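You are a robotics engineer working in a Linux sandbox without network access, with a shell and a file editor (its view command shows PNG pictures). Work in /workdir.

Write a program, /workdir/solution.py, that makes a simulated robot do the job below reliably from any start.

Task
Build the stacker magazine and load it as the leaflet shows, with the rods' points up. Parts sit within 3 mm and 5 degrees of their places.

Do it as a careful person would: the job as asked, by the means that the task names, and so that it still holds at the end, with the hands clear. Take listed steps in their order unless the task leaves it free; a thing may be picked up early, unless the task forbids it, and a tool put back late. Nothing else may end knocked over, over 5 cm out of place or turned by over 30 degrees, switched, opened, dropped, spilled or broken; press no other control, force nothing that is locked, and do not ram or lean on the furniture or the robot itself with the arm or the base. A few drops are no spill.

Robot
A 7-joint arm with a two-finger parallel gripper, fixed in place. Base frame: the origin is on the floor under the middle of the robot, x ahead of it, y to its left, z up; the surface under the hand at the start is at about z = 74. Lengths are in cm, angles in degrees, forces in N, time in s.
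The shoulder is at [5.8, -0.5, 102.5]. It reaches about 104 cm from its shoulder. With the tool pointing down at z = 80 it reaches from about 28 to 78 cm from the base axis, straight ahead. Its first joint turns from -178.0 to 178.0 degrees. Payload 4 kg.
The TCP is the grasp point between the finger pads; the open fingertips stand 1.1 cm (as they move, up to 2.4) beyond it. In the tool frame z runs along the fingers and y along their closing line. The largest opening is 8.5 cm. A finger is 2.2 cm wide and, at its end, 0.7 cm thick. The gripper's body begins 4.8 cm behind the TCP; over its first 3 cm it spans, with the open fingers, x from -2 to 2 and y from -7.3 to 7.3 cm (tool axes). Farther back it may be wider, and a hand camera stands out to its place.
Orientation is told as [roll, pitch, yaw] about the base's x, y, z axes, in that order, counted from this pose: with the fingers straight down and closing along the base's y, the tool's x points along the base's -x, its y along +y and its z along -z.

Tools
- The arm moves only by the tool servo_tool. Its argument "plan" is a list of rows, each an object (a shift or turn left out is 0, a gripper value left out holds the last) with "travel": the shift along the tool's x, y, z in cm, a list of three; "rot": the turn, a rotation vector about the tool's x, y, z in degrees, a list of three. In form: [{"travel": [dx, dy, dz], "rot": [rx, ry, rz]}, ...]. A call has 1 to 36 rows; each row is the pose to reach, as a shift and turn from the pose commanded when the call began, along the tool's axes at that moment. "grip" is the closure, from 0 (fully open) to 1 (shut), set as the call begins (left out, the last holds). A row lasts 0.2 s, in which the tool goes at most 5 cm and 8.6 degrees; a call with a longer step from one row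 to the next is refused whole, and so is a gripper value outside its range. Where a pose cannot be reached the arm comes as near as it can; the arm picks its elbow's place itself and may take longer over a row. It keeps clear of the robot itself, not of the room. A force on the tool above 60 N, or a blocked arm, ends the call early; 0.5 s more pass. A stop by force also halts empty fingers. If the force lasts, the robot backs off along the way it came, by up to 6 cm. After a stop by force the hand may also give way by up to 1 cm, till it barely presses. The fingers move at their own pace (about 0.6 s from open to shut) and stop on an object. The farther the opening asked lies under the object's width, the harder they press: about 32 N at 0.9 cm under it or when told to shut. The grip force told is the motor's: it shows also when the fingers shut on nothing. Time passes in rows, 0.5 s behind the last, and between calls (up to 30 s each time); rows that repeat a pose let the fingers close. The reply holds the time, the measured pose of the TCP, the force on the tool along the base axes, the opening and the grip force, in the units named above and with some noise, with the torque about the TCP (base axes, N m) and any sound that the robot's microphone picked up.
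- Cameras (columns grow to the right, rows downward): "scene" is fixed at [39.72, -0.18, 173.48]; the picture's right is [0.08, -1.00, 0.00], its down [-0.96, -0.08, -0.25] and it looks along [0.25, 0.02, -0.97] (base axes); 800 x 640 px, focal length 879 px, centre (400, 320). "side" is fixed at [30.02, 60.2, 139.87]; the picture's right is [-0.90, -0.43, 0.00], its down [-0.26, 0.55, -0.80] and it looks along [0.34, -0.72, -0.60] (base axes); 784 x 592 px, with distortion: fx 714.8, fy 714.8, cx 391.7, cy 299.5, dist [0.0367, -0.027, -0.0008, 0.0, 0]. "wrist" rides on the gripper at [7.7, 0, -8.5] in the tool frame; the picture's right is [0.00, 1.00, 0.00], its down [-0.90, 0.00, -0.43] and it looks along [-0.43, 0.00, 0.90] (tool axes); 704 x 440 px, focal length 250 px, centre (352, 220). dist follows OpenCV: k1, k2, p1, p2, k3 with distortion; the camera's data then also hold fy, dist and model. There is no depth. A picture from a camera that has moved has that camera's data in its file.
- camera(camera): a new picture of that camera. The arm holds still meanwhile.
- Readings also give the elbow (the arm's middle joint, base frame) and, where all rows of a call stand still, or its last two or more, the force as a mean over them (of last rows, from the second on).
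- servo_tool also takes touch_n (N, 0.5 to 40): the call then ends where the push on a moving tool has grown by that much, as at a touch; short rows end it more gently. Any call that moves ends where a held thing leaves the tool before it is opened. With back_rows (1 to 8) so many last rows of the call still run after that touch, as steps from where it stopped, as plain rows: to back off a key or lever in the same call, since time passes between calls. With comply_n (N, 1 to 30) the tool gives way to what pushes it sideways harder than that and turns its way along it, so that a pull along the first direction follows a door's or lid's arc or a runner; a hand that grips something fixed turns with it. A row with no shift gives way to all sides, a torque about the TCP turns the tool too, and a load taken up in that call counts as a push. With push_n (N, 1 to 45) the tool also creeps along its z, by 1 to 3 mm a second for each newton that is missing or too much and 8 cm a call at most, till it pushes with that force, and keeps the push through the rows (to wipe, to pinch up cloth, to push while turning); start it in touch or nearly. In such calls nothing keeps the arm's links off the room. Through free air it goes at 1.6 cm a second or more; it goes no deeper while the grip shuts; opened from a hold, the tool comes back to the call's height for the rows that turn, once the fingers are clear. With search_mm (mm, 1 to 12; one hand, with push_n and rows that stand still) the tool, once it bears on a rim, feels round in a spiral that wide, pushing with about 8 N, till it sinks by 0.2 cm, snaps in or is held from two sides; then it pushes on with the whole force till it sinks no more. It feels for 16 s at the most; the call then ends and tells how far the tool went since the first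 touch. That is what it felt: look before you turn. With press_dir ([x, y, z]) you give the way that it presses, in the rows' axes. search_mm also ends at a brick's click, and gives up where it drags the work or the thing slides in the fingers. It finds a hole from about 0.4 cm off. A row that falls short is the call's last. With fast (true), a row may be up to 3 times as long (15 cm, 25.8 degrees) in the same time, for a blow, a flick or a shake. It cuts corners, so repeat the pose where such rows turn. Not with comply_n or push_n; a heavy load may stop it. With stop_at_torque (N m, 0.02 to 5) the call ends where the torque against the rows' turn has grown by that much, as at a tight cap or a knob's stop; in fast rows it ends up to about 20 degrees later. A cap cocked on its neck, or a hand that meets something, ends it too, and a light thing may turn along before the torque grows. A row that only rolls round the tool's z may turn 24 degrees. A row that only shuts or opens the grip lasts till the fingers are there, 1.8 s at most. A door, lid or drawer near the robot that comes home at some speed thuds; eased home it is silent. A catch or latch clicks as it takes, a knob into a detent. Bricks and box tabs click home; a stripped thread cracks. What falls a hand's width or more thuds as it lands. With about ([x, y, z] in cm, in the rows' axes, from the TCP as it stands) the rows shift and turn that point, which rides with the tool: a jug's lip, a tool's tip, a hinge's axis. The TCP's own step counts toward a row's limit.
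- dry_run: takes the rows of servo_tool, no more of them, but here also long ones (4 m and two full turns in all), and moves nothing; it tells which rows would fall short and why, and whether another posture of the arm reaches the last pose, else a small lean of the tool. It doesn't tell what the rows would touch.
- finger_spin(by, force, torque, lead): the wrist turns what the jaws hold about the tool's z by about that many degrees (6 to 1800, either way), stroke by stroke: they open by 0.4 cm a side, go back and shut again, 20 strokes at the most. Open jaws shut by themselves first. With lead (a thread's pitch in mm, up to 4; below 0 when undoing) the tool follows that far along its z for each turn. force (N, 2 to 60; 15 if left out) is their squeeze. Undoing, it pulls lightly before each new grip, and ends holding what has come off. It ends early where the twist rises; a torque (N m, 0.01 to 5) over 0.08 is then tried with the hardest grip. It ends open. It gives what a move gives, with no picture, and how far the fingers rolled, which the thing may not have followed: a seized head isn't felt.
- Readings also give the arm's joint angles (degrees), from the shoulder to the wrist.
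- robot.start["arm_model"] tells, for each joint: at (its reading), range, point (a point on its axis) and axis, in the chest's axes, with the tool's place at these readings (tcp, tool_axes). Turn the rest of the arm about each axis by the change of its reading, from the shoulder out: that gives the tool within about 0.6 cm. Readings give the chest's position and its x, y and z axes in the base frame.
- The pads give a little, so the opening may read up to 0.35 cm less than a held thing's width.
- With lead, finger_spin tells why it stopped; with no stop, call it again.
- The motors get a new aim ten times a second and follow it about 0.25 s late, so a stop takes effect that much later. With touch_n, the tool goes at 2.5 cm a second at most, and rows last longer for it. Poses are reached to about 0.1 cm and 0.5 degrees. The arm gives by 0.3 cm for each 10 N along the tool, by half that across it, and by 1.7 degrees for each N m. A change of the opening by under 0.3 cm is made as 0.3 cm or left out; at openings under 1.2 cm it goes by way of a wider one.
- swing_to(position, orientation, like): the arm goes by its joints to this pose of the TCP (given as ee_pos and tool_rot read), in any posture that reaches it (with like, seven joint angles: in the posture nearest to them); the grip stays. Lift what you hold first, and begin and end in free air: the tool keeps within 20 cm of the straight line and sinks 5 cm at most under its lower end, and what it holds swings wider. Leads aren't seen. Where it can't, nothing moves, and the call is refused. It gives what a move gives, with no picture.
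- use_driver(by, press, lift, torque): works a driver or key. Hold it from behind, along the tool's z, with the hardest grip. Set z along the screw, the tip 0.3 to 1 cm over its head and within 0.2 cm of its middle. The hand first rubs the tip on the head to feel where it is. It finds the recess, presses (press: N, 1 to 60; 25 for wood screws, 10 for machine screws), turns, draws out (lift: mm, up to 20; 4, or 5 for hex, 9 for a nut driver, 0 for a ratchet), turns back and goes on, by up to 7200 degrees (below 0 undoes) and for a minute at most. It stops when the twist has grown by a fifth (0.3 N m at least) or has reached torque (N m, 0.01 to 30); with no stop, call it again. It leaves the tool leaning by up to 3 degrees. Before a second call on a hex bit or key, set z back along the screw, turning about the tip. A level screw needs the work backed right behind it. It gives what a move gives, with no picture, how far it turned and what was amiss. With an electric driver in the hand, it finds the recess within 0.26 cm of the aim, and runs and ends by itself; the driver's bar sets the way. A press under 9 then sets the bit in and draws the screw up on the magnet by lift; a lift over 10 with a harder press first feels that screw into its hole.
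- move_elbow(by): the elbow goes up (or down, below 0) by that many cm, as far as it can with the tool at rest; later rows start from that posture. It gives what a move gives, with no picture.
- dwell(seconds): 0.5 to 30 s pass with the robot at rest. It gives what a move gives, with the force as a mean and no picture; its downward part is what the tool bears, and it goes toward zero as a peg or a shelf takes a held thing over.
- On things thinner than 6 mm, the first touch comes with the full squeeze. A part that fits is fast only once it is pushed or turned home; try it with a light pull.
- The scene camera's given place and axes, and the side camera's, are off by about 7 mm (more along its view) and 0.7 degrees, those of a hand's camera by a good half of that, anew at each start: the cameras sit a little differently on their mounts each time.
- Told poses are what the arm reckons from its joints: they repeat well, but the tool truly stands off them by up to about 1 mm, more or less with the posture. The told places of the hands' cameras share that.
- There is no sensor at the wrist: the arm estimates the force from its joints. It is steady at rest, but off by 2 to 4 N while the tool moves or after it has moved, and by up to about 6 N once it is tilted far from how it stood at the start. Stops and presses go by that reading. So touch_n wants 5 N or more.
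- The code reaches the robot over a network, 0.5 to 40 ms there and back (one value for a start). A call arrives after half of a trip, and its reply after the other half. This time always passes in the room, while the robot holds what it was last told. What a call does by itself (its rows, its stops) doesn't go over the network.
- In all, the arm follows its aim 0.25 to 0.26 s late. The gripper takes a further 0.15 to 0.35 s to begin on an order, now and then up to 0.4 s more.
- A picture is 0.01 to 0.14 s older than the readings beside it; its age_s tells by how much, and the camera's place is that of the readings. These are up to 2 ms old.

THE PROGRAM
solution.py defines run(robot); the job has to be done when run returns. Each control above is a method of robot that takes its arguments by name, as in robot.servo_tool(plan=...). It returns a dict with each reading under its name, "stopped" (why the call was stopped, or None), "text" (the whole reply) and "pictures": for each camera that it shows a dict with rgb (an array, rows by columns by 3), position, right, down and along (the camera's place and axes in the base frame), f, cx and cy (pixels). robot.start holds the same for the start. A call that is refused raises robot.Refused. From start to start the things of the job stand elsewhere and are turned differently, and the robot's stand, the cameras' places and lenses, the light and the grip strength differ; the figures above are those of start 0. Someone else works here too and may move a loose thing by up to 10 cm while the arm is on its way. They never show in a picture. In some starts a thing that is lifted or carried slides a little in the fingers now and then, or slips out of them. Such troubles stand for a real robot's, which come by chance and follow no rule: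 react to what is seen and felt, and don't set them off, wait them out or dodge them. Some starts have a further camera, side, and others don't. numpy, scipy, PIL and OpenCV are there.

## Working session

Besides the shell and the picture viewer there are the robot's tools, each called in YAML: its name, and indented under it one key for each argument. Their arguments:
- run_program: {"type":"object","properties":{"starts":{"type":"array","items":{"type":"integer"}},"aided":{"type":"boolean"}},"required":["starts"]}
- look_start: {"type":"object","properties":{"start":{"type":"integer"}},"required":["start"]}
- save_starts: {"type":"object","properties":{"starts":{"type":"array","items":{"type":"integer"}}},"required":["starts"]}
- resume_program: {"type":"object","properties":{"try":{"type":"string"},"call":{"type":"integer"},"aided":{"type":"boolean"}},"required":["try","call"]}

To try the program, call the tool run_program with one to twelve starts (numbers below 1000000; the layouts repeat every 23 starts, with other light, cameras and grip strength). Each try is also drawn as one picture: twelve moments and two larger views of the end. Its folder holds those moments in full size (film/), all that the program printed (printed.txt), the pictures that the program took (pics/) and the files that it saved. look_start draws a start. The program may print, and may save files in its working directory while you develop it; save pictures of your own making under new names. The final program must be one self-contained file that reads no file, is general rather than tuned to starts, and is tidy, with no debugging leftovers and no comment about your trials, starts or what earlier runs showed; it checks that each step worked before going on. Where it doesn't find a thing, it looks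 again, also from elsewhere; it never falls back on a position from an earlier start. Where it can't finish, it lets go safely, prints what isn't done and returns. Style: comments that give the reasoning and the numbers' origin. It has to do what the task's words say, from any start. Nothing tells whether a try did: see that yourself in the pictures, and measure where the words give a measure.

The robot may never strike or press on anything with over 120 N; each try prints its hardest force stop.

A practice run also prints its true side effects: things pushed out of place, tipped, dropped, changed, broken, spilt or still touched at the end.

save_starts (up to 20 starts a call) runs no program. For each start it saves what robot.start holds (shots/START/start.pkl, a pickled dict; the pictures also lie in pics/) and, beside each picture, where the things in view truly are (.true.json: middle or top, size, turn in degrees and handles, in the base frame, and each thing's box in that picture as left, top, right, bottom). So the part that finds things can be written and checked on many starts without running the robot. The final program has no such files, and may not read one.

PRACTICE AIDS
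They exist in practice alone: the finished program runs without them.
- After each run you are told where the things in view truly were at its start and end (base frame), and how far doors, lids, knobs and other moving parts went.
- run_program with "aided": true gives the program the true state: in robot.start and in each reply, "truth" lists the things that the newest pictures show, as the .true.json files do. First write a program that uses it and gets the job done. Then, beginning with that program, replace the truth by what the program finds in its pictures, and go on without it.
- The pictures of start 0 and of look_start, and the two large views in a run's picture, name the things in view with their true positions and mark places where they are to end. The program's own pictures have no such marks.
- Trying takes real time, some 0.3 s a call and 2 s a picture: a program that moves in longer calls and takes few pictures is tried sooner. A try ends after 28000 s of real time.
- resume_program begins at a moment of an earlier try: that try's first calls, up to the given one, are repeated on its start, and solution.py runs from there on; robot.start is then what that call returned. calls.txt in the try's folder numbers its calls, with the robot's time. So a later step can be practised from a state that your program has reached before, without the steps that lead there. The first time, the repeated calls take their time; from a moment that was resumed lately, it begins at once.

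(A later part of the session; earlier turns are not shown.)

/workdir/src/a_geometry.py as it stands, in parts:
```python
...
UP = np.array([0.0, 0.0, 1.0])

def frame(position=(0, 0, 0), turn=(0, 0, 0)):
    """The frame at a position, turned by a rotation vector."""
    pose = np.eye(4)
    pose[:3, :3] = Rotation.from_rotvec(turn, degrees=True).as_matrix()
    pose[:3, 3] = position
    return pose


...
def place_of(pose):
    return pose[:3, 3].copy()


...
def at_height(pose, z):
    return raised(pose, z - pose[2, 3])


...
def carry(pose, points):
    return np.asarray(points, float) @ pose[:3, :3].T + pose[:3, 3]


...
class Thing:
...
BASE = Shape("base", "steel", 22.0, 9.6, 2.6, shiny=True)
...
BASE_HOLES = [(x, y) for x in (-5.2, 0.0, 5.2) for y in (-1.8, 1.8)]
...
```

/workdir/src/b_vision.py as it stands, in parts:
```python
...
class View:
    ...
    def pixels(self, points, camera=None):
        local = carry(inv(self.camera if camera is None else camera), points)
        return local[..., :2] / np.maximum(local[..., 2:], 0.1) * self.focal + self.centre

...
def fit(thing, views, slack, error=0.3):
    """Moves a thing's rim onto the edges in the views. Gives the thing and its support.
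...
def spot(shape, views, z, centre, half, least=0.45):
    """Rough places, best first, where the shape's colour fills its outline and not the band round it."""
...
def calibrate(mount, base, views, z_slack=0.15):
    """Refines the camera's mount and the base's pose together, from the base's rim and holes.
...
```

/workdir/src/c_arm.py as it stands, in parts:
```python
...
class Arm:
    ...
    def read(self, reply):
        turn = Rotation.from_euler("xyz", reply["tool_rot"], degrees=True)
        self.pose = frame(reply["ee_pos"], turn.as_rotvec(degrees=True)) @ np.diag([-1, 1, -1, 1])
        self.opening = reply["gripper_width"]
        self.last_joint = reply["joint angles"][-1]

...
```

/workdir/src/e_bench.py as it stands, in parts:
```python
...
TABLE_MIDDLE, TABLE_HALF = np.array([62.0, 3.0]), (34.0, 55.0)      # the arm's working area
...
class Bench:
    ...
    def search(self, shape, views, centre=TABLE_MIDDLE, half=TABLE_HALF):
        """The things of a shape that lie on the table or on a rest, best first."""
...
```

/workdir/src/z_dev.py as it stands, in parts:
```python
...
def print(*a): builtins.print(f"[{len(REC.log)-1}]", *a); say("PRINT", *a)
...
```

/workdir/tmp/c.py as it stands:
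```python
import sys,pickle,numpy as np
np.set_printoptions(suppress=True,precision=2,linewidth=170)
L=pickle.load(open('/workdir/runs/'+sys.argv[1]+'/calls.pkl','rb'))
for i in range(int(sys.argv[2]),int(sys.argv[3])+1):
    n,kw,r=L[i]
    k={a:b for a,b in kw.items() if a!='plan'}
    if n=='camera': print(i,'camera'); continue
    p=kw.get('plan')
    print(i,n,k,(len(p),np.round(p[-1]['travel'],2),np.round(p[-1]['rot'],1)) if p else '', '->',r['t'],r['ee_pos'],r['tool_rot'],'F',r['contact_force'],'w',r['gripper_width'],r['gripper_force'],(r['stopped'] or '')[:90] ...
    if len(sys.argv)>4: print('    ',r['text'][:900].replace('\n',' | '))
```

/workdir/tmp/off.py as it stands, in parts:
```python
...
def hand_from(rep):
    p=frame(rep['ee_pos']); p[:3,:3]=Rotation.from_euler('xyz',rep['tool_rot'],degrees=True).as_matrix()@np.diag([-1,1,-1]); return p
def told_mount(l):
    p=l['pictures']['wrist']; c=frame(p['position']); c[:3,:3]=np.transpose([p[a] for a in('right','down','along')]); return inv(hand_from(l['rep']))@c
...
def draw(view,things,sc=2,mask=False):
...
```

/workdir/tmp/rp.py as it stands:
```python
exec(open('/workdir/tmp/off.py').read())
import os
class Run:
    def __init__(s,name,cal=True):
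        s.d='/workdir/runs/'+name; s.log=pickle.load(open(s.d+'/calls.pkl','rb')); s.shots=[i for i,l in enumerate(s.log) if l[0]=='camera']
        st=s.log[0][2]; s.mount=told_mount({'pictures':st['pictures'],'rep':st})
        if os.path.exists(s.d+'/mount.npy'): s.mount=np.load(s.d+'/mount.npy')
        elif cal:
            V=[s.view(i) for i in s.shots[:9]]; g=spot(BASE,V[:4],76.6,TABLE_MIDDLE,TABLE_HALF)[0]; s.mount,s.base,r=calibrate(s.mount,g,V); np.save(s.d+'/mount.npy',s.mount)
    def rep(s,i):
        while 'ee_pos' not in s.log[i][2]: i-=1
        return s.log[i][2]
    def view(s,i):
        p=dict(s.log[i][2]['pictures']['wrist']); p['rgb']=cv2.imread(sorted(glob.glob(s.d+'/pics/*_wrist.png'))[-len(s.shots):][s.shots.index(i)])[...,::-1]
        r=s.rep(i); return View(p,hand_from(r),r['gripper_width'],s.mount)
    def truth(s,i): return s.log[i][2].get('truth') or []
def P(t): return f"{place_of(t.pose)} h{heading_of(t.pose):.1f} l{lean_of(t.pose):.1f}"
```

run_program:
  starts: [210,214,222,228,223,217]
  aided: true

```text
start 210: the program ran to its end; ended at 528 s after 366 calls; force stops 0; side effects: none; picture: runs/012_start210/film.png
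truly, at the start (base frame, cm): guide rod middle [56.9, 29.2, 78.9], turned -77.0 degrees; guide rod middle [57.9, 24.7, 78.9], turned -77.0 degrees; guide rod middle [59.0, 20.2, 78.9], turned -77.0 degrees; guide rod middle [61.6, 30.3, 78.9], turned -77.0 degrees; guide rod middle [62.6, 25.8, 78.9], turned -77.0 degrees; guide rod middle [63.7, 21.3, 78.9], turned -77.0 degrees; lift plate middle [63.9, 4.5, 75.6], turned -96.0 degrees; sawn slug middle [53.2, 10.5, 75.0], turned -81.0 degrees; sawn slug middle [65.5, -12.8, 75.0], turned -8.0 degrees; spacer disc middle [77.5, -12.9, 75.6], turned -110.0 degrees; sawn slug middle [87.1, -20.6, 75.0], turned 134.0 degrees; sawn slug middle [65.2, -25.5, 75.0], turned 105.0 degrees; spacer disc middle [74.7, -20.7, 75.6], turned -110.0 degrees; pad rest middle [76.1, -16.8, 74.6], turned -110.0 degrees
truly, at the end (base frame, cm): guide rod middle [76.3, -0.2, 79.1], turned -74.0 degrees; guide rod middle [76.3, 5.1, 79.1], turned -105.0 degrees; guide rod middle [76.3, 10.2, 79.1], turned -132.0 degrees; guide rod middle [72.7, -0.2, 79.1], turned -105.0 degrees; guide rod middle [72.7, 5.0, 79.1], turned -150.0 degrees; guide rod middle [72.7, 10.2, 79.1], turned -134.0 degrees; lift plate middle [74.5, 5.0, 77.0], turned -90.0 degrees; sawn slug middle [74.7, 7.7, 78.4], turned -7.0 degrees; sawn slug middle [74.5, 2.5, 78.4], turned 98.0 degrees; spacer disc middle [74.7, 2.4, 79.8], turned -36.0 degrees; sawn slug middle [74.5, 2.6, 81.2], turned -121.0 degrees; sawn slug middle [74.6, 7.6, 81.2], turned -136.0 degrees; spacer disc middle [74.6, 7.7, 79.8], turned 40.0 degrees; magazine base middle [74.5, 5.0, 75.3], turned -90.0 degrees; plate rest middle [63.9, 4.5, 74.6], turned -96.0 degrees; pad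 rest middle [76.1, -16.8, 74.6], turned -110.0 degrees
[297] the spacer disc is not where it was; looking again
[365] The magazine is built and loaded.

start 214: the program ran to its end; ended at 485 s after 314 calls; force stops 0; side effects: none; picture: runs/012_start214/film.png
truly, at the start (base frame, cm): guide rod middle [59.8, 36.7, 78.9], turned -89.0 degrees; guide rod middle [59.9, 32.1, 78.9], turned -89.0 degrees; guide rod middle [59.9, 27.5, 78.9], turned -89.0 degrees; guide rod middle [64.6, 36.7, 78.9], turned -89.0 degrees; guide rod middle [64.7, 32.1, 78.9], turned -89.0 degrees; guide rod middle [64.7, 27.5, 78.9], turned -89.0 degrees; lift plate middle [54.6, 12.3, 75.2], turned 53.0 degrees; sawn slug middle [53.2, -3.1, 75.0], turned -15.0 degrees; sawn slug middle [81.9, 13.4, 75.0], turned 83.0 degrees; spacer disc middle [76.5, -10.0, 75.6], turned -62.0 degrees; sawn slug middle [65.8, -11.5, 75.0], turned -83.0 degrees; sawn slug middle [60.5, -27.2, 75.0], turned 45.0 degrees; spacer disc middle [80.4, -17.4, 75.6], turned -62.0 degrees; rod block middle [62.3, 32.1, 75.5], turned -89.0 degrees; plate rest middle [57.0, 9.9, 74.6], turned -91.0 degrees; magazine base middle [69.5, 10.0, 75.3], turned -90.0 degrees
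truly, at the end (base frame, cm): guide rod middle [67.7, 15.2, 79.1], turned -105.0 degrees; guide rod middle [71.3, 10.0, 79.1], turned -89.0 degrees; guide rod middle [71.3, 15.2, 79.1], turned -120.0 degrees; guide rod middle [67.7, 4.8, 79.1], turned -120.0 degrees; guide rod middle [67.7, 10.1, 79.1], turned -150.0 degrees; guide rod middle [71.3, 4.8, 79.1], turned -104.0 degrees; lift plate middle [69.5, 10.0, 77.0], turned 90.0 degrees; sawn slug middle [69.5, 12.7, 78.4], turned 60.0 degrees; sawn slug middle [69.5, 7.5, 81.2], turned 158.0 degrees; spacer disc middle [69.5, 12.7, 79.8], turned 58.0 degrees; sawn slug middle [69.4, 7.5, 78.4], turned 22.0 degrees; sawn slug middle [69.5, 12.7, 81.2], turned 165.0 degrees; spacer disc middle [69.5, 7.5, 79.8], turned 42.0 degrees; magazine base middle [69.5, 10.0, 75.3], turned -90.0 degrees; plate rest middle [57.0, 9.9, 74.6], turned -90.0 degrees; leaflet middle [99.1, 11.5, 87.3], turned -82.0 degrees
[313] The magazine is built and loaded.

start 222: the program ran to its end; ended at 374 s after 275 calls; force stops 0; side effects: none; picture: runs/012_start222/film.png
truly, at the start (base frame, cm): guide rod middle [52.4, 29.3, 78.9], turned -63.0 degrees; guide rod middle [54.5, 25.2, 78.9], turned -63.0 degrees; guide rod middle [56.6, 21.1, 78.9], turned -63.0 degrees; guide rod middle [56.7, 31.5, 78.9], turned -63.0 degrees; guide rod middle [58.8, 27.4, 78.9], turned -63.0 degrees; guide rod middle [60.9, 23.3, 78.9], turned -63.0 degrees; lift plate middle [80.8, 10.3, 74.4], turned -99.0 degrees; sawn slug middle [60.5, -12.4, 75.0], turned 47.0 degrees; sawn slug middle [58.4, -31.8, 75.0], turned -68.0 degrees; spacer disc middle [73.6, -11.7, 75.6], turned -66.0 degrees; sawn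 slug middle [50.4, -20.1, 75.0], turned 81.0 degrees; sawn slug middle [60.9, -22.1, 75.0], turned -174.0 degrees; spacer disc middle [77.0, -19.4, 75.6], turned -66.0 degrees; rod block middle [56.7, 26.3, 75.5], turned -63.0 degrees; plate rest middle [57.5, 5.0, 74.6], turned -90.0 degrees
truly, at the end (base frame, cm): guide rod middle [71.3, -0.2, 79.1], turned -135.0 degrees; guide rod middle [71.3, 10.2, 79.1], turned -120.0 degrees; guide rod middle [71.3, 5.0, 79.1], turned -44.0 degrees; guide rod middle [67.7, -0.2, 79.1], turned -90.0 degrees; guide rod middle [67.7, 10.2, 79.1], turned -135.0 degrees; guide rod middle [67.7, 5.0, 79.1], turned -90.0 degrees; lift plate middle [80.8, 10.3, 74.4], turned -99.0 degrees; sawn slug middle [60.5, -12.4, 75.0], turned 47.0 degrees; sawn slug middle [58.4, -31.8, 75.0], turned -68.0 degrees; spacer disc middle [73.6, -11.7, 75.6], turned -66.0 degrees; sawn slug middle [50.4, -20.1, 75.0], turned 81.0 degrees; sawn slug middle [60.9, -22.1, 75.0], turned -174.0 degrees; spacer disc middle [77.0, -19.4, 75.6], turned -66.0 degrees; pad rest middle [75.3, -15.6, 74.6], turned -66.0 degrees
[157] the lift plate is not seen well or can't be reached; looking again
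[175] the lift plate is not seen well or can't be reached; looking again
[193] the lift plate is not seen well or can't be reached; looking again
[211] the lift plate is not seen well or can't be reached; looking again
[229] the lift plate is not seen well or can't be reached; looking again
[247] the lift plate is not seen well or can't be reached; looking again
[265] the lift plate is not seen well or can't be reached; looking again
[274] Stopped: a lift plate could not be fitted. Not fitted: lift plate, slug, slug, spacer disc, spacer disc, slug, slug.

start 228: the program ran to its end; ended at 430 s after 276 calls; force stops 0; side effects: none; picture: runs/012_start228/film.png
truly, at the start (base frame, cm): guide rod middle [49.0, 25.7, 78.9], turned -93.0 degrees; guide rod middle [48.7, 21.1, 78.9], turned -93.0 degrees; guide rod middle [48.5, 16.5, 78.9], turned -93.0 degrees; guide rod middle [53.8, 25.5, 78.9], turned -93.0 degrees; guide rod middle [53.5, 20.9, 78.9], turned -93.0 degrees; guide rod middle [53.3, 16.3, 78.9], turned -93.0 degrees; lift plate middle [39.4, 7.3, 75.3], turned 76.0 degrees; sawn slug middle [51.9, -32.7, 75.0], turned 17.0 degrees; sawn slug middle [37.9, -16.5, 75.0], turned 78.0 degrees; spacer disc middle [59.9, -16.0, 75.6], turned -85.0 degrees; sawn slug middle [38.9, -28.4, 75.0], turned -118.0 degrees; sawn slug middle [67.9, -24.2, 75.0], turned -82.0 degrees; spacer disc middle [60.7, -24.3, 75.6], turned -85.0 degrees; rod block middle [51.1, 21.0, 75.5], turned -93.0 degrees; plate rest middle [43.1, -0.3, 74.6], turned -89.0 degrees; magazine base middle [54.5, 0.0, 75.3], turned -90.0 degrees
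truly, at the end (base frame, cm): guide rod middle [52.7, 5.2, 79.1], turned -120.0 degrees; guide rod middle [56.3, 0.1, 79.1], turned -179.0 degrees; guide rod middle [56.3, 5.2, 79.1], turned -135.0 degrees; guide rod middle [52.7, -5.2, 79.1], turned -120.0 degrees; guide rod middle [52.7, 0.0, 79.1], turned -150.0 degrees; guide rod middle [56.3, -5.2, 79.1], turned 165.0 degrees; lift plate middle [54.5, 0.1, 77.0], turned 90.0 degrees; sawn slug middle [54.5, 2.7, 81.2], turned 137.0 degrees; sawn slug middle [54.5, 2.7, 78.4], turned -162.0 degrees; spacer disc middle [54.4, 2.6, 79.8], turned 50.0 degrees; sawn slug middle [54.5, -2.5, 78.4], turned -163.0 degrees; sawn slug middle [54.6, -2.5, 81.2], turned -127.0 degrees; spacer disc middle [54.6, -2.5, 79.8], turned -130.0 degrees; magazine base middle [54.5, 0.0, 75.3], turned -90.0 degrees; plate rest middle [43.1, -0.3, 74.6], turned -90.0 degrees; pad rest middle [60.3, -20.2, 74.6], turned -85.0 degrees
[275] The magazine is built and loaded.

start 223: the program ran to its end; ended at 429 s after 278 calls; force stops 0; side effects: none; picture: runs/012_start223/film.png
truly, at the start (base frame, cm): guide rod middle [63.7, 34.6, 78.9], turned -95.0 degrees; guide rod middle [63.3, 30.0, 78.9], turned -95.0 degrees; guide rod middle [62.9, 25.4, 78.9], turned -95.0 degrees; guide rod middle [68.5, 34.2, 78.9], turned -95.0 degrees; guide rod middle [68.1, 29.6, 78.9], turned -95.0 degrees; guide rod middle [67.7, 25.0, 78.9], turned -95.0 degrees; lift plate middle [51.3, 31.3, 74.4], turned -87.0 degrees; sawn slug middle [82.9, -10.7, 75.0], turned 31.0 degrees; sawn slug middle [76.2, 12.3, 75.0], turned -2.0 degrees; spacer disc middle [71.1, -6.4, 75.6], turned -127.0 degrees;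 sawn slug middle [42.3, -7.8, 75.0], turned 70.0 degrees; sawn slug middle [54.0, -27.0, 75.0], turned -61.0 degrees; spacer disc middle [66.0, -13.1, 75.6], turned -127.0 degrees; plate rest middle [52.5, 10.0, 74.6], turned -90.0 degrees; pad rest middle [68.6, -9.8, 74.6], turned -127.0 degrees; magazine base middle [64.5, 10.0, 75.3], turned -90.0 degrees
truly, at the end (base frame, cm): guide rod middle [62.7, 15.2, 79.1], turned -105.0 degrees; guide rod middle [66.3, 10.0, 79.1], turned -90.0 degrees; guide rod middle [66.3, 15.2, 79.1], turned -120.0 degrees; guide rod middle [62.7, 4.8, 79.1], turned -105.0 degrees; guide rod middle [62.7, 10.0, 79.1], turned -150.0 degrees; guide rod middle [66.3, 4.8, 79.1], turned -105.0 degrees; lift plate middle [64.5, 10.0, 77.0], turned -90.0 degrees; sawn slug middle [64.5, 7.4, 81.2], turned 135.0 degrees; sawn slug middle [64.5, 12.6, 81.2], turned 73.0 degrees; spacer disc middle [64.5, 7.4, 79.8], turned -52.0 degrees; sawn slug middle [64.5, 12.6, 78.4], turned 175.0 degrees; sawn slug middle [64.4, 7.4, 78.4], turned 59.0 degrees; spacer disc middle [64.5, 12.6, 79.8], turned -51.0 degrees; magazine base middle [64.5, 10.0, 75.3], turned -90.0 degrees; plate rest middle [52.5, 10.0, 74.6], turned -90.0 degrees; pad rest middle [68.6, -9.8, 74.6], turned -127.0 degrees
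[277] The magazine is built and loaded.

start 217: the program ran to its end; ended at 449 s after 287 calls; force stops 0; side effects: none; picture: runs/012_start217/film.png
truly, at the start (base frame, cm): guide rod middle [65.6, 35.5, 78.9], turned -59.0 degrees; guide rod middle [68.0, 31.6, 78.9], turned -59.0 degrees; guide rod middle [70.4, 27.6, 78.9], turned -59.0 degrees; guide rod middle [69.7, 38.0, 78.9], turned -59.0 degrees; guide rod middle [72.1, 34.1, 78.9], turned -59.0 degrees; guide rod middle [74.5, 30.1, 78.9], turned -59.0 degrees; lift plate middle [54.4, 0.8, 75.6], turned -93.0 degrees; sawn slug middle [53.0, 21.3, 75.0], turned -42.0 degrees; sawn slug middle [77.6, 5.7, 75.0], turned -43.0 degrees; spacer disc middle [70.9, -10.5, 75.6], turned -69.0 degrees; sawn slug middle [44.0, 4.9, 75.0], turned -78.0 degrees; sawn slug middle [60.1, -14.9, 75.0], turned -179.0 degrees; spacer disc middle [73.9, -18.3, 75.6], turned -69.0 degrees
truly, at the end (base frame, cm): guide rod middle [66.3, 15.2, 79.1], turned -30.0 degrees; guide rod middle [66.3, 10.0, 79.1], turned -29.0 degrees; guide rod middle [66.3, 4.8, 79.1], turned -62.0 degrees; guide rod middle [62.7, 15.2, 79.1], turned -60.0 degrees; guide rod middle [62.7, 10.0, 79.1], turned -28.0 degrees; guide rod middle [62.7, 4.8, 79.1], turned -75.0 degrees; lift plate middle [64.5, 10.0, 77.0], turned -90.0 degrees; sawn slug middle [64.5, 7.5, 78.4], turned 19.0 degrees; sawn slug middle [64.5, 7.5, 81.2], turned 47.0 degrees; spacer disc middle [64.6, 12.6, 79.8], turned 51.0 degrees; sawn slug middle [64.5, 12.6, 78.4], turned 12.0 degrees; sawn slug middle [64.5, 12.6, 81.2], turned -73.0 degrees; spacer disc middle [64.5, 7.3, 79.8], turned 36.0 degrees; magazine base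 middle [64.5, 10.0, 75.3], turned -90.0 degrees; plate rest middle [54.4, 0.8, 74.6], turned -93.0 degrees; pad rest middle [72.4, -14.4, 74.6], turned -69.0 degrees
[286] The magazine is built and loaded.
```

```bash
cd /workdir && cat > tmp/sum.py <<'E'
import sys,re,glob,pickle,numpy as np
def vec(s): return np.array([float(x) for x in s.replace(',',' ').split()])
for d in sorted(glob.glob('/workdir/runs/'+sys.argv[1]+'*')):
    L=pickle.load(open(d+'/calls.pkl','rb')); out=[]; last=0
    for l in open(d+'/log.txt'):
        m=re.match(r'\[ *(\d+) +\d+\] (.*)',l)
        if not m: continue
        i,t=int(m[1]),m[2]
        m=re.match(r'check_hold +-> \((.*?),.*mid \[(.*?)\] TRUE \[(.*?)\] y\S+ t(\d+)',t)
        if m:
            e=vec(m[2])-vec(m[3])
            if np.linalg.norm(e[:2])>.25 or abs(e[2])>.3 or int(m[4])>2: out.append(f"[{i}] hold sup{m[1]} err{np.round(e,2)} tilt{m[4]}")
        m=re.match(r'refresh (.*?)@\[(.*?)\].*-> (\w+) sup (\S+)(?: TRUE \[(.*?)\])?',t)
        if m and (m[3]=='False' or m[5] and np.linalg.norm((vec(m[2])-vec(m[5]))[:2])>.35): out.append(f"[{i}] {t[:110]}")
        if t.startswith('insert'):
            if i-last>4 or 'False' in t: out.append(f"[{i}] insert calls {i-last} {'False' in t and 'FAILED' or ''}")
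        if re.match('STOP|PRINT|set_aside|INJ|lay',t) or 'is_seated' in t and 'False' in t: out.append(f"[{i}] {t[:100]}")
        if t.startswith('cpu'): out.append(t[:8])
        last=i
    F=max(np.linalg.norm(r.get('contact_force',0)) for _,_,r in L)
    print(d.split('/')[-1],f"maxF {F:.0f}",'; '.join(out))
E
python tmp/sum.py 012; grep -E "^\[(28[5-9]|29[0-9]|30[0-9])" runs/012_start210/log.txt | cut -c1-330; grep -E "^\[15" runs/012_start222/log.txt | cut -c1-200
```

```text
012_start210 maxF 6 [106] insert calls 52 ; [160] insert calls 16 ; [212] insert calls 15 ; [297] refresh spacer disc@[ 77.57 -12.89  75.92]h0l0.0 -> False sup 0.52 TRUE [77.5, -12.9, 75.6] y-110.0 t0; [297] PRINT the spacer disc is not where it was; looking again; [319] refresh base@[74.57  5.05 76.52]h-90l0.0 -> False sup 0.50 TRUE [74.5, 5.0, 75.3] y-90.0 t0; [359] hold sup0.83 err[ 0.04 -0.08 -0.3 ] tilt8; [365] PRINT The magazine is built and loaded.; cpu 24.3
012_start214 maxF 8 [43] insert calls 8 ; [162] hold sup1.00 err[0.   0.11 0.02] tilt4; [199] refresh base@[69.51 10.1  76.49]h-90l0.0 -> False sup 0.56 TRUE [69.5, 10.0, 75.3] y-90.0 t0; [222] set_aside  -> None ; [234] refresh base@[69.47 10.1  76.49]h-90l0.0 -> False sup 0.56 TRUE [69.5, 10.0, 75.3] y-90.0 t0; [257] set_aside  -> None ; [287] refresh base@[69.46 10.15 76.49]h-90l0.0 -> False sup 0.50 TRUE [69.5, 10.0, 75.3] y-90.0 t0; [313] PRINT The magazine is built and loaded.; cpu 20.3
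012_start217 maxF 6 [175] hold sup0.92 err[ 0.08  0.03 -0.04] tilt3; [232] set_aside  -> None ; [286] PRINT The magazine is built and loaded.; cpu 17.3
012_start222 maxF 5 [157] PRINT the lift plate is not seen well or can't be reached; looking again; [175] PRINT the lift plate is not seen well or can't be reached; looking again; [193] PRINT the lift plate is not seen well or can't be reached; looking again; [211] PRINT the lift plate is not seen well or can't be reached; looking again; [229] PRINT the lift plate is not seen well or can't be reached; looking again; [247] PRINT the lift plate is not seen well or can't be reached; looking again; [265] PRINT the lift plate is not seen well or can't be reached; looking again; [274] PRINT Stopped: a lift plate could not be fitted. Not fitted: lift plate, slug, slug, spacer disc, sp; cpu 45.5
012_start223 maxF 6 [210] hold sup0.91 err[ 0.04 -0.02 -0.35] tilt1; [210] refresh base@[64.49  9.9  76.5 ]h-90l0.0 -> False sup 0.56 TRUE [64.5, 10.0, 75.3] y-90.0 t0; [213] hold sup0.85 err[ 0.07 -0.04 -0.3 ] tilt0; [231] refresh base@[64.51  9.92 76.5 ]h-90l0.0 -> False sup 0.56 TRUE [64.5, 10.0, 75.3] y-90.0 t0; [251] refresh base@[64.51  9.91 76.5 ]h-90l0.0 -> False sup 0.56 TRUE [64.5, 10.0, 75.3] y-90.0 t0; [277] PRINT The magazine is built and loaded.; cpu 17.6
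012_start228 maxF 8 [195] hold sup1.00 err[-0.07  0.04 -0.11] tilt3; [213] refresh base@[54.47  0.09 76.5 ]h-90l0.0 -> False sup 0.50 TRUE [54.5, 0.0, 75.3] y-90.0 t0; [275] PRINT The magazine is built and loaded.; cpu 17.2
[286  411] check_hold  -> (0.94, [-0.11  0.01  1.6 ]) held [-0.11  0.01  1.6 ]h-60l9.8 mid [74.54  8.09 84.87] TRUE [74.5, 8.1, 85.0] y40.0 t0
[286  411] refresh base@[74.57  5.05 76.52]h-90l0.0 -> True sup 0.62 TRUE [74.5, 5.0, 75.3] y-90.0 t0
[288  417] insert [74.56  7.49 81.72]h90l9.8 -> True [74.61  7.51 81.69]h90l9.6
[292  420] is_seated spacer disc@[-2.6  0.   3.6]h0l0.0 -> True 
[293  421] best_grip  -> [-0.17 -0.05  1.6 ]h15l10.0 
[295  424] refresh spacer disc@[ 77.65 -12.59  75.92]h0l0.0 -> True sup 1.00 TRUE [77.5, -12.9, 75.6] y-110.0 t0
[297  427] refresh spacer disc@[ 77.57 -12.89  75.92]h0l0.0 -> True sup 1.00 TRUE [77.5, -12.9, 75.6] y-110.0 t0
[297  427] refresh spacer disc@[ 77.57 -12.89  75.92]h0l0.0 -> False sup 0.52 TRUE [77.5, -12.9, 75.6] y-110.0 t0
[297  427] PRINT the spacer disc is not where it was; looking again
[307  437] take_stock  -> None 0 slots (slug@[ 86.59 -20.6   76.59]h-0l0.3, slug@[ 65.3  -25.38  75.92]h0l0.0, spacer disc@[ 77.99 -13.1   75.6 ]h0l2.0)rod block@[60.31 25.3  76.92]h-76l0.0
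[308  442] best_grip  -> [-0.17 -0.05  1.6 ]h15l10.0 
[151  229] refresh lift plate@[80.85 10.31 74.83]h-99l1.2 -> True sup 1.00 TRUE [80.8, 10.3, 74.4] y-99.0 t0
[151  229] best_grip  -> None 
[153  230] refresh lift plate@[80.77 10.34 74.68]h-99l0.0 -> True sup 1.00 TRUE [80.8, 10.3, 74.4] y-99.0 t0
[153  230] best_grip  -> None 
[155  230] refresh lift plate@[80.73 10.34 74.68]h-99l0.0 -> True sup 1.00 TRUE [80.8, 10.3, 74.4] y-99.0 t0
[155  230] best_grip  -> None 
[157  231] refresh lift plate@[80.74 10.33 74.68]h-99l0.0 -> True sup 1.00 TRUE [80.8, 10.3, 74.4] y-99.0 t0
[157  231] PRINT the lift plate is not seen well or can't be reached; looking again
```

```bash
cd /workdir && grep -h feel_height runs/012*/log.txt | awk '{printf "%s ", $NF} NR%7==0{print ""}'; sed -n '/^\[ 4[5-9]/,/^\[106/p' runs/012_start210/log.txt | cut -c1-200;  python tmp/c.py 012_start210 54 62 | cut -c1-190;  python tmp/c.py 012_start210 103 106 | cut -c1-190; grep -E "^\[(14[0-9]|160|19[0-9]|212)" runs/012_start210/log.txt | cut -c1-200
```

```text
76.52 83.28 83.33 83.29 83.32 83.31 83.28 
76.49 83.29 83.29 83.28 83.29 83.29 83.29 
76.58 83.37 83.38 83.36 83.36 83.36 83.37 
76.48 83.26 83.26 83.26 83.26 83.26 83.25 
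76.50 83.28 83.29 83.31 83.31 83.28 83.29 
76.50 83.31 83.28 83.28 83.29 83.28 83.29 
[ 45   70] best_grip  -> [ 0.17 -0.17 -1.14]h135l10.0 
[ 47   72] refresh rod block@[60.28 25.18 76.92]h-77l0.0 -> True sup 0.88 TRUE [60.3, 25.2, 75.5] y-77.0 t0
[ 54   81] check_hold  -> (0.85, [ 0.43 -0.01 -1.1 ]) held [ 0.38  0.   -1.11]h135l10.2 mid [76.42  4.79 88.64] TRUE [76.5, 4.8, 88.7] y-105.0 t0
[ 54   81] refresh base@[74.76  5.02 76.52]h-90l0.0 -> True sup 1.00 TRUE [74.5, 5.0, 75.3] y-90.0 t0
[106  145] insert [76.41  4.93 82.16]h30l10.2 -> True [76.18  4.97 82.17]h30l10.2
54 camera
55 servo_tool {} (1, array([ 0.28, -0.07,  0.01]), array([-0. ,  0. , -0.3])) -> 81.4 [76.4, 5.0, 91.87] [0.0, 10.0, -149.8] F [0.6, -0.3, -1.8] w 1.18 43.6 
56 servo_tool {'touch_n': 8.0} (15, array([-1.3 ,  0.02,  7.24]), array([ 0.,  0., -0.])) -> 84.9 [76.43, 4.9, 84.49] [-0.1, 10.0, -149.9] F [0.1, 1.3, -0.7] w 1.18 43.7 
57 servo_tool {'touch_n': 8.0} (11, array([-0.46,  0.  ,  2.56]), array([ 0., -0., -0.])) -> 86.7 [76.46, 4.92, 83.97] [-0.1, 9.9, -149.9] F [-1.2, 1.2, 0.7] w 1.18 44.2 stopped in row 6: th
58 servo_tool {'touch_n': 8.0} (11, array([-0.36,  0.  ,  1.98]), array([-0., -0.,  0.])) -> 88.4 [76.45, 4.92, 83.97] [-0.1, 9.9, -149.9] F [0.1, -0.1, 0.5] w 1.18 44.3 stopped in row 6: th
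59 servo_tool {} (1, array([ 0.07,  0.  , -0.39]), array([-0., -0.,  0.])) -> 89.1 [76.43, 4.91, 84.38] [0.0, 10.0, -149.9] F [0.1, 0.1, -2.5] w 1.18 43.5 
60 servo_tool {} (1, array([0.12, 0.06, 0.02]), array([ 0. ,  0. , -0.1])) -> 89.8 [76.49, 4.93, 84.29] [-0.1, 10.0, -149.4] F [-0.1, 0.6, -2.4] w 1.18 43.9 
61 servo_tool {'touch_n': 8.0} (10, array([-0.41,  0.01,  2.36]), array([-0. ,  0.1,  0.1])) -> 91.4 [76.57, 4.92, 83.98] [-0.1, 10.0, -149.4] F [0.4, 0.5, 0.3] w 1.18 43.8 stopped in row 5:
62 servo_tool {'touch_n': 8.0} (11, array([-0.36,  0.  ,  1.99]), array([ 0., -0.,  0.])) -> 92.9 [76.57, 4.91, 83.98] [0.0, 9.9, -149.4] F [-0.7, 1.3, 1.6] w 1.18 43.5 stopped in row 5: the
103 servo_tool {} (1, array([ 0.07,  0.  , -0.39]), array([-0., -0.,  0.])) -> 139.9 [76.29, 5.18, 84.38] [0.0, 10.3, -149.7] F [0.2, 0.9, -1.4] w 1.18 43.9 
104 servo_tool {} (1, array([-0.14,  0.04, -0.03]), array([ 0., -0., -0.])) -> 140.6 [76.2, 5.06, 84.35] [0.1, 10.3, -149.8] F [0.7, 0.7, -0.8] w 1.18 43.4 
105 servo_tool {'touch_n': 8.0} (10, array([-0.43, -0.01,  2.36]), array([ 0., -0., -0.])) -> 142.2 [76.21, 4.97, 83.78] [0.0, 10.2, -149.8] F [-0.9, -0.6, 0.4] w 1.18 43.9 stopped in row 6:
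106 servo_tool {'touch_n': 8.0} (10, array([-0.32, -0.  ,  1.79]), array([ 0., -0.,  0.])) -> 144.7 [76.18, 4.97, 82.17] [0.3, 10.2, -149.7] F [-1.9, -1.6, 3.3] w 1.18 44.0 
[144  200] check_hold  -> (0.97, [-0.02  0.   -1.33]) held [-0.02  0.   -1.33]h150l0.1 mid [72.85 10.31 88.7 ] TRUE [72.8, 10.4, 88.8] y-135.0 t0
[144  200] refresh base@[74.64  5.1  76.52]h-90l0.0 -> True sup 1.00 TRUE [74.5, 5.0, 75.3] y-90.0 t0
[160  222] insert [72.85 10.3  81.99]h15l0.1 -> True [72.78 10.3  81.99]h15l0.4
[190  264] refresh rod block@[60.31 25.3  76.92]h-76l0.0 -> True sup 1.00 TRUE [60.3, 25.2, 75.5] y-77.0 t0
[197  273] check_hold  -> (0.94, [-0.04 -0.01 -1.32]) held [ 0.03  0.   -1.32]h105l0.1 mid [72.78 -0.21 88.7 ] TRUE [72.7, -0.2, 88.8] y-105.0 t0
[197  273] refresh base@[74.69  5.11 76.52]h-90l0.0 -> True sup 0.91 TRUE [74.5, 5.0, 75.3] y-90.0 t0
[212  294] insert [72.87 -0.09 82.  ]h0l0.1 -> True [72.73 -0.12 81.98]h0l0.4
```

```bash
cd /workdir && grep -h feel_height runs/01[01]*/log.txt | awk '{printf "%s ", $NF}'; echo; cat > tmp/t_z.py <<'E'
exec(open('tmp/rp.py').read())
import re
for name in sys.argv[1:]:
    R=Run(name); txt=open(R.d+'/log.txt').read()
    felt=float(re.search(r'feel_height.*-> (\S+)',txt)[1])
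    idx=[int(m[1]) for m in re.finditer(r'\[ *(\d+) +\d+\] refresh base',txt)][:6]
    m0=told_mount({'pictures':R.log[0][2]['pictures'],'rep':R.log[0][2]})
    R.mount=m0; V=[R.view(i) for i in R.shots[:9]]; g=spot(BASE,V[:4],76.6,TABLE_MIDDLE,TABLE_HALF)[0]
    _,g,_=calibrate(m0,g,V[:4])
    _,fr,_=calibrate(m0,g,V,1.0); print(name,'felt',felt,'free z',round(fr.pose[2,3],2))
    for dz in (0,.1,.2):
        m,b,s=calibrate(m0,Thing(BASE,at_height(g.pose,felt+dz)),V,0.0); R.mount=m
        P_=np.array([place_of(fit(b,[R.view(i)],(1,1,0,0,0,3),.5)[0].pose)[:2]-b.pose[:2,3] for i in idx])
        print('  ',dz,place_of(m),place_of(b.pose),round(s,2),'dx',P_[:,0],'dy',P_[:,1])
E
python tmp/t_z.py 012_start210 012_start214 012_start222 012_start228 012_start223 012_start217
```

```text
76.65 76.63 76.53 76.56 76.56 76.64 76.52 76.55 76.54 
012_start210 felt 76.52 free z 76.55
   0 [ 7.46 -0.07 -8.26] [74.54  5.01 76.52] 0.92 dx [-0.01  0.22  0.11  0.1   0.04  0.15] dy [-0.17  0.01  0.13  0.09 -0.06  0.11]
   0.1 [ 7.45 -0.06 -8.33] [74.54  5.   76.62] 0.93 dx [-0.01  0.21  0.1   0.1   0.05  0.15] dy [-0.16  0.    0.12  0.1  -0.05  0.11]
   0.2 [ 7.44 -0.05 -8.4 ] [74.54  5.   76.72] 0.92 dx [-0.02  0.21  0.09  0.11  0.05  0.16] dy [-0.14  0.    0.12  0.12 -0.03  0.12]
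012_start214 felt 76.49 free z 76.62
   0 [ 7.38 -0.16 -8.54] [69.48 10.12 76.49] 0.98 dx [ 0.13  0.02 -0.05 -0.02  0.04  0.04] dy [ 0.08  0.16  0.05  0.09  0.02 -0.03]
   0.1 [ 7.36 -0.15 -8.62] [69.48 10.12 76.59] 0.95 dx [ 0.14  0.02 -0.05 -0.01  0.05  0.04] dy [ 0.09  0.16  0.04  0.1   0.03 -0.03]
   0.2 [ 7.35 -0.14 -8.7 ] [69.47 10.12 76.69] 0.91 dx [ 0.14  0.03 -0.05 -0.01  0.05  0.04] dy [ 0.09  0.15  0.03  0.11  0.04 -0.03]
012_start222 felt 76.48 free z 76.53
   0 [ 7.6   0.4  -9.17] [69.48  5.06 76.48] 0.89 dx [ 0.02  0.   -0.01 -0.02 -0.04  0.  ] dy [-0.05 -0.04  0.05  0.05  0.05  0.13]
   0.1 [ 7.59  0.41 -9.24] [69.47  5.06 76.58] 0.83 dx [ 0.02  0.01 -0.01 -0.02 -0.04 -0.  ] dy [-0.04 -0.05  0.06  0.06  0.06  0.13]
   0.2 [ 7.57  0.43 -9.31] [69.47  5.06 76.68] 0.81 dx [ 0.02  0.   -0.01 -0.02 -0.04 -0.  ] dy [-0.02 -0.05  0.07  0.06  0.07  0.13]
012_start228 felt 76.5 free z 76.53
   0 [ 7.77 -0.13 -8.87] [54.48  0.04 76.5 ] 0.99 dx [ 0.06 -0.02  0.01 -0.01 -0.01 -0.01] dy [-0.04 -0.06  0.02  0.01 -0.    0.05]
   0.1 [ 7.76 -0.13 -8.96] [54.48  0.04 76.6 ] 0.98 dx [ 0.06 -0.01  0.01 -0.01 -0.   -0.01] dy [-0.03 -0.05  0.02  0.01 -0.01  0.05]
   0.2 [ 7.76 -0.14 -9.04] [54.48  0.04 76.7 ] 0.93 dx [ 0.07 -0.01  0.02 -0.    0.   -0.  ] dy [-0.03 -0.05  0.02  0.01 -0.01  0.04]
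012_start223 felt 76.5 free z 76.51
   0 [ 7.67 -0.09 -7.99] [64.52  9.96 76.5 ] 0.98 dx [-0.01  0.02 -0.   -0.   -0.01  0.  ] dy [-0.05 -0.04 -0.06 -0.02 -0.02 -0.05]
   0.1 [ 7.65 -0.08 -8.07] [64.51  9.96 76.6 ] 0.93 dx [-0.    0.02  0.   -0.   -0.01 -0.01] dy [-0.04 -0.05 -0.07 -0.02 -0.02 -0.07]
   0.2 [ 7.64 -0.07 -8.16] [64.51  9.96 76.7 ] 0.92 dx [-0.    0.02  0.   -0.   -0.01 -0.03] dy [-0.04 -0.06 -0.08 -0.02 -0.02 -0.08]
012_start217 felt 76.58 free z 76.57
   0 [ 8.16  0.15 -8.31] [64.61 10.05 76.58] 0.95 dx [-0.02 -0.01 -0.04  0.01 -0.01 -0.  ] dy [-0.01 -0.02 -0.05 -0.02 -0.03 -0.04]
   0.1 [ 8.15  0.15 -8.39] [64.61 10.05 76.68] 0.95 dx [-0.03 -0.02 -0.05 -0.   -0.02 -0.01] dy [-0.01 -0.02 -0.06 -0.02 -0.04 -0.05]
   0.2 [ 8.15  0.16 -8.48] [64.6  10.05 76.78] 0.93 dx [-0.03 -0.03 -0.06 -0.01 -0.03 -0.02] dy [-0.01 -0.03 -0.07 -0.02 -0.05 -0.07]
```

```bash
cd /workdir && cat > tmp/t_z2.py <<'E'
exec(open('tmp/rp.py').read())
import re
for name in sys.argv[1:]:
    R=Run(name); txt=open(R.d+'/log.txt').read()
    idx=[int(m[1]) for m in re.finditer(r'\[ *(\d+) +\d+\] refresh base',txt)][:6]
    m0=told_mount({'pictures':R.log[0][2]['pictures'],'rep':R.log[0][2]})
    print(name, R.log[idx[0]][2]['pictures']['wrist'], [k for k in R.log[idx[0]][2]])
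    for i in R.shots[:9]+idx:
        p=R.log[i][2]['pictures']['wrist']; c=frame(p['position']); c[:3,:3]=np.transpose([p[a] for a in('right','down','along')])
        h=hand_from(R.rep(i)); h2=c@inv(m0); nx=R.log[i+1]
        print(i,place_of(h2)-place_of(h),Rotation.from_matrix(h2[:3,:3]@h[:3,:3].T).as_rotvec(degrees=True),R.rep(i)['tool_rot'],R.rep(i)['joint angles'],len(R.log[i-1][1].get('plan',[])))
E
python tmp/t_z2.py 012_start210 | cut -c1-420
```

```text
012_start210 {'position': array([ 82.34,  11.8 , 101.63]), 'right': array([ 0.26, -0.97, -0.  ]), 'down': array([-0.93, -0.25,  0.27]), 'along': array([-0.26, -0.06, -0.96]), 'f': 249.6, 'cx': 352.0, 'cy': 220.0, 'age_s': 0.127} ['stopped', 'text', 'taken', 'truth', 'pictures']
2 [ 0.12 -0.11 -0.01] [ 0.08 -0.04 -0.04] [0.0, 0.1, 90.1] [-22.9, 43.3, 17.7, 51.8, -12.0, 86.4, -53.2] 12
4 [ 0.11 -0.11  0.01] [ 0.02 -0.05  0.01] [-0.1, 0.0, 89.9] [0.8, 31.8, 17.3, 72.5, -9.2, 76.9, -73.9] 5
6 [ 0.16 -0.11 -0.03] [ 0.1  -0.04  0.01] [-0.1, 0.3, 89.9] [23.6, 33.5, 15.6, 69.4, -8.4, 78.1, -98.9] 5
8 [ 0.1 -0.1 -0. ] [ 0.1  -0.01  0.02] [-0.1, 0.3, 89.9] [39.3, 49.2, 14.6, 39.4, -10.7, 92.4, -120.2] 5
10 [ 0.14 -0.1  -0.02] [ 0.01 -0.04 -0.05] [0.0, -0.1, 90.1] [10.5, 61.7, 13.8, 35.7, -12.3, 83.5, -92.3] 8
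12 [ 0.11 -0.11  0.01] [0.03 0.03 0.04] [-0.3, -0.1, 90.0] [15.0, 45.3, 14.0, 70.8, -11.0, 64.8, -90.4] 3
14 [0.25 0.04 0.07] [ 0.08  0.09 -0.02] [0.0, 20.0, -179.9] [0.7, 48.4, -8.4, 68.3, 11.5, 44.1, -11.9] 14
16 [ 0.24  0.03 -0.04] [-0.01  0.14 -0.02] [-0.4, -15.0, 179.9] [1.0, 59.9, -9.7, 41.8, 6.2, 93.6, -7.6] 5
18 [ 0.14  0.16 -0.01] [0.02 0.05 0.02] [-0.2, -0.1, -89.7] [-5.6, 60.8, -24.7, 41.2, 21.7, 81.3, 79.8] 14
34 [0.26 0.08 0.06] [ 0.1   0.06 -0.01] [-0.2, 9.9, -165.1] [3.0, 56.1, -14.3, 41.7, 11.3, 73.2, 2.5] 6
54 [0.21 0.06 0.07] [-0.09  0.02  0.06] [-0.4, 10.0, -150.1] [-4.5, 56.7, -19.4, 41.8, 12.0, 74.2, 22.5] 6
123 [0.22 0.1  0.03] [-0.02  0.01 -0.02] [-0.3, 10.0, -150.3] [-8.0, 56.7, -16.9, 41.4, 9.3, 74.5, 27.6] 8
144 [0.23 0.09 0.03] [-0.02  0.08  0.05] [0.1, -0.2, -164.6] [6.4, 60.2, -9.5, 31.9, 8.4, 88.5, 4.0] 8
177 [ 0.26  0.04 -0.  ] [ 0.04  0.1  -0.05] [-0.2, -0.2, -179.6] [2.8, 58.5, -4.7, 35.2, 3.8, 86.6, -5.2] 10
197 [0.23 0.02 0.01] [0.02 0.1  0.03] [0.0, 0.1, -179.6] [-1.1, 57.3, -2.9, 37.5, 2.4, 85.2, -0.2] 8
```

```bash
cd /workdir && cat > tmp/t2.py <<'E'
exec(open('tmp/rp.py').read())
R=Run('012_start210'); b=Thing(BASE,frame((74.54,5.01,76.52),-90*UP)); ims=[]
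for i in (34,54,123,197):
    v=R.view(i); f,s=fit(b,[v],(1,1,0,0,0,3),.5); print(i,P(f),s,R.log[i][2]['pictures']['wrist']['age_s'],[t['centre'] for t in R.truth(i) if 'base' in t['name']])
    im=draw(v,[b],sc=3,mask=False)
    c=np.array([(np.cos(a),np.sin(a),0) for a in np.arange(0,6.28,.5)])
    for x,y in BASE_HOLES:
        for u in v.pixels(carry(b.pose,c*.7+(x,y,0))): cv2.circle(im,tuple(np.round((u+.5)*3-.5).astype(int)),1,(0,0,255),-1)
    u=v.pixels(place_of(b.pose))*3; ims.append(cv2.getRectSubPix(im,(900,600),(float(u[0]),float(u[1]))))
cv2.imwrite('tmp/a.png',np.vstack([np.hstack(ims[:2]),np.hstack(ims[2:])]))
E
python tmp/t2.py
```

```text
34 [74.53  4.84 76.52] h-90.1 l0.0 0.9714285714285714 0.127 [[74.5, 5.0, 75.3]]
54 [74.76  5.02 76.52] h-89.8 l0.0 0.9347826086956522 0.137 [[74.5, 5.0, 75.3]]
123 [74.65  5.14 76.52] h-89.9 l0.0 0.9811320754716981 0.133 [[74.5, 5.0, 75.3]]
197 [74.69  5.11 76.52] h-89.9 l0.0 0.9166666666666666 0.109 [[74.5, 5.0, 75.3]]
```

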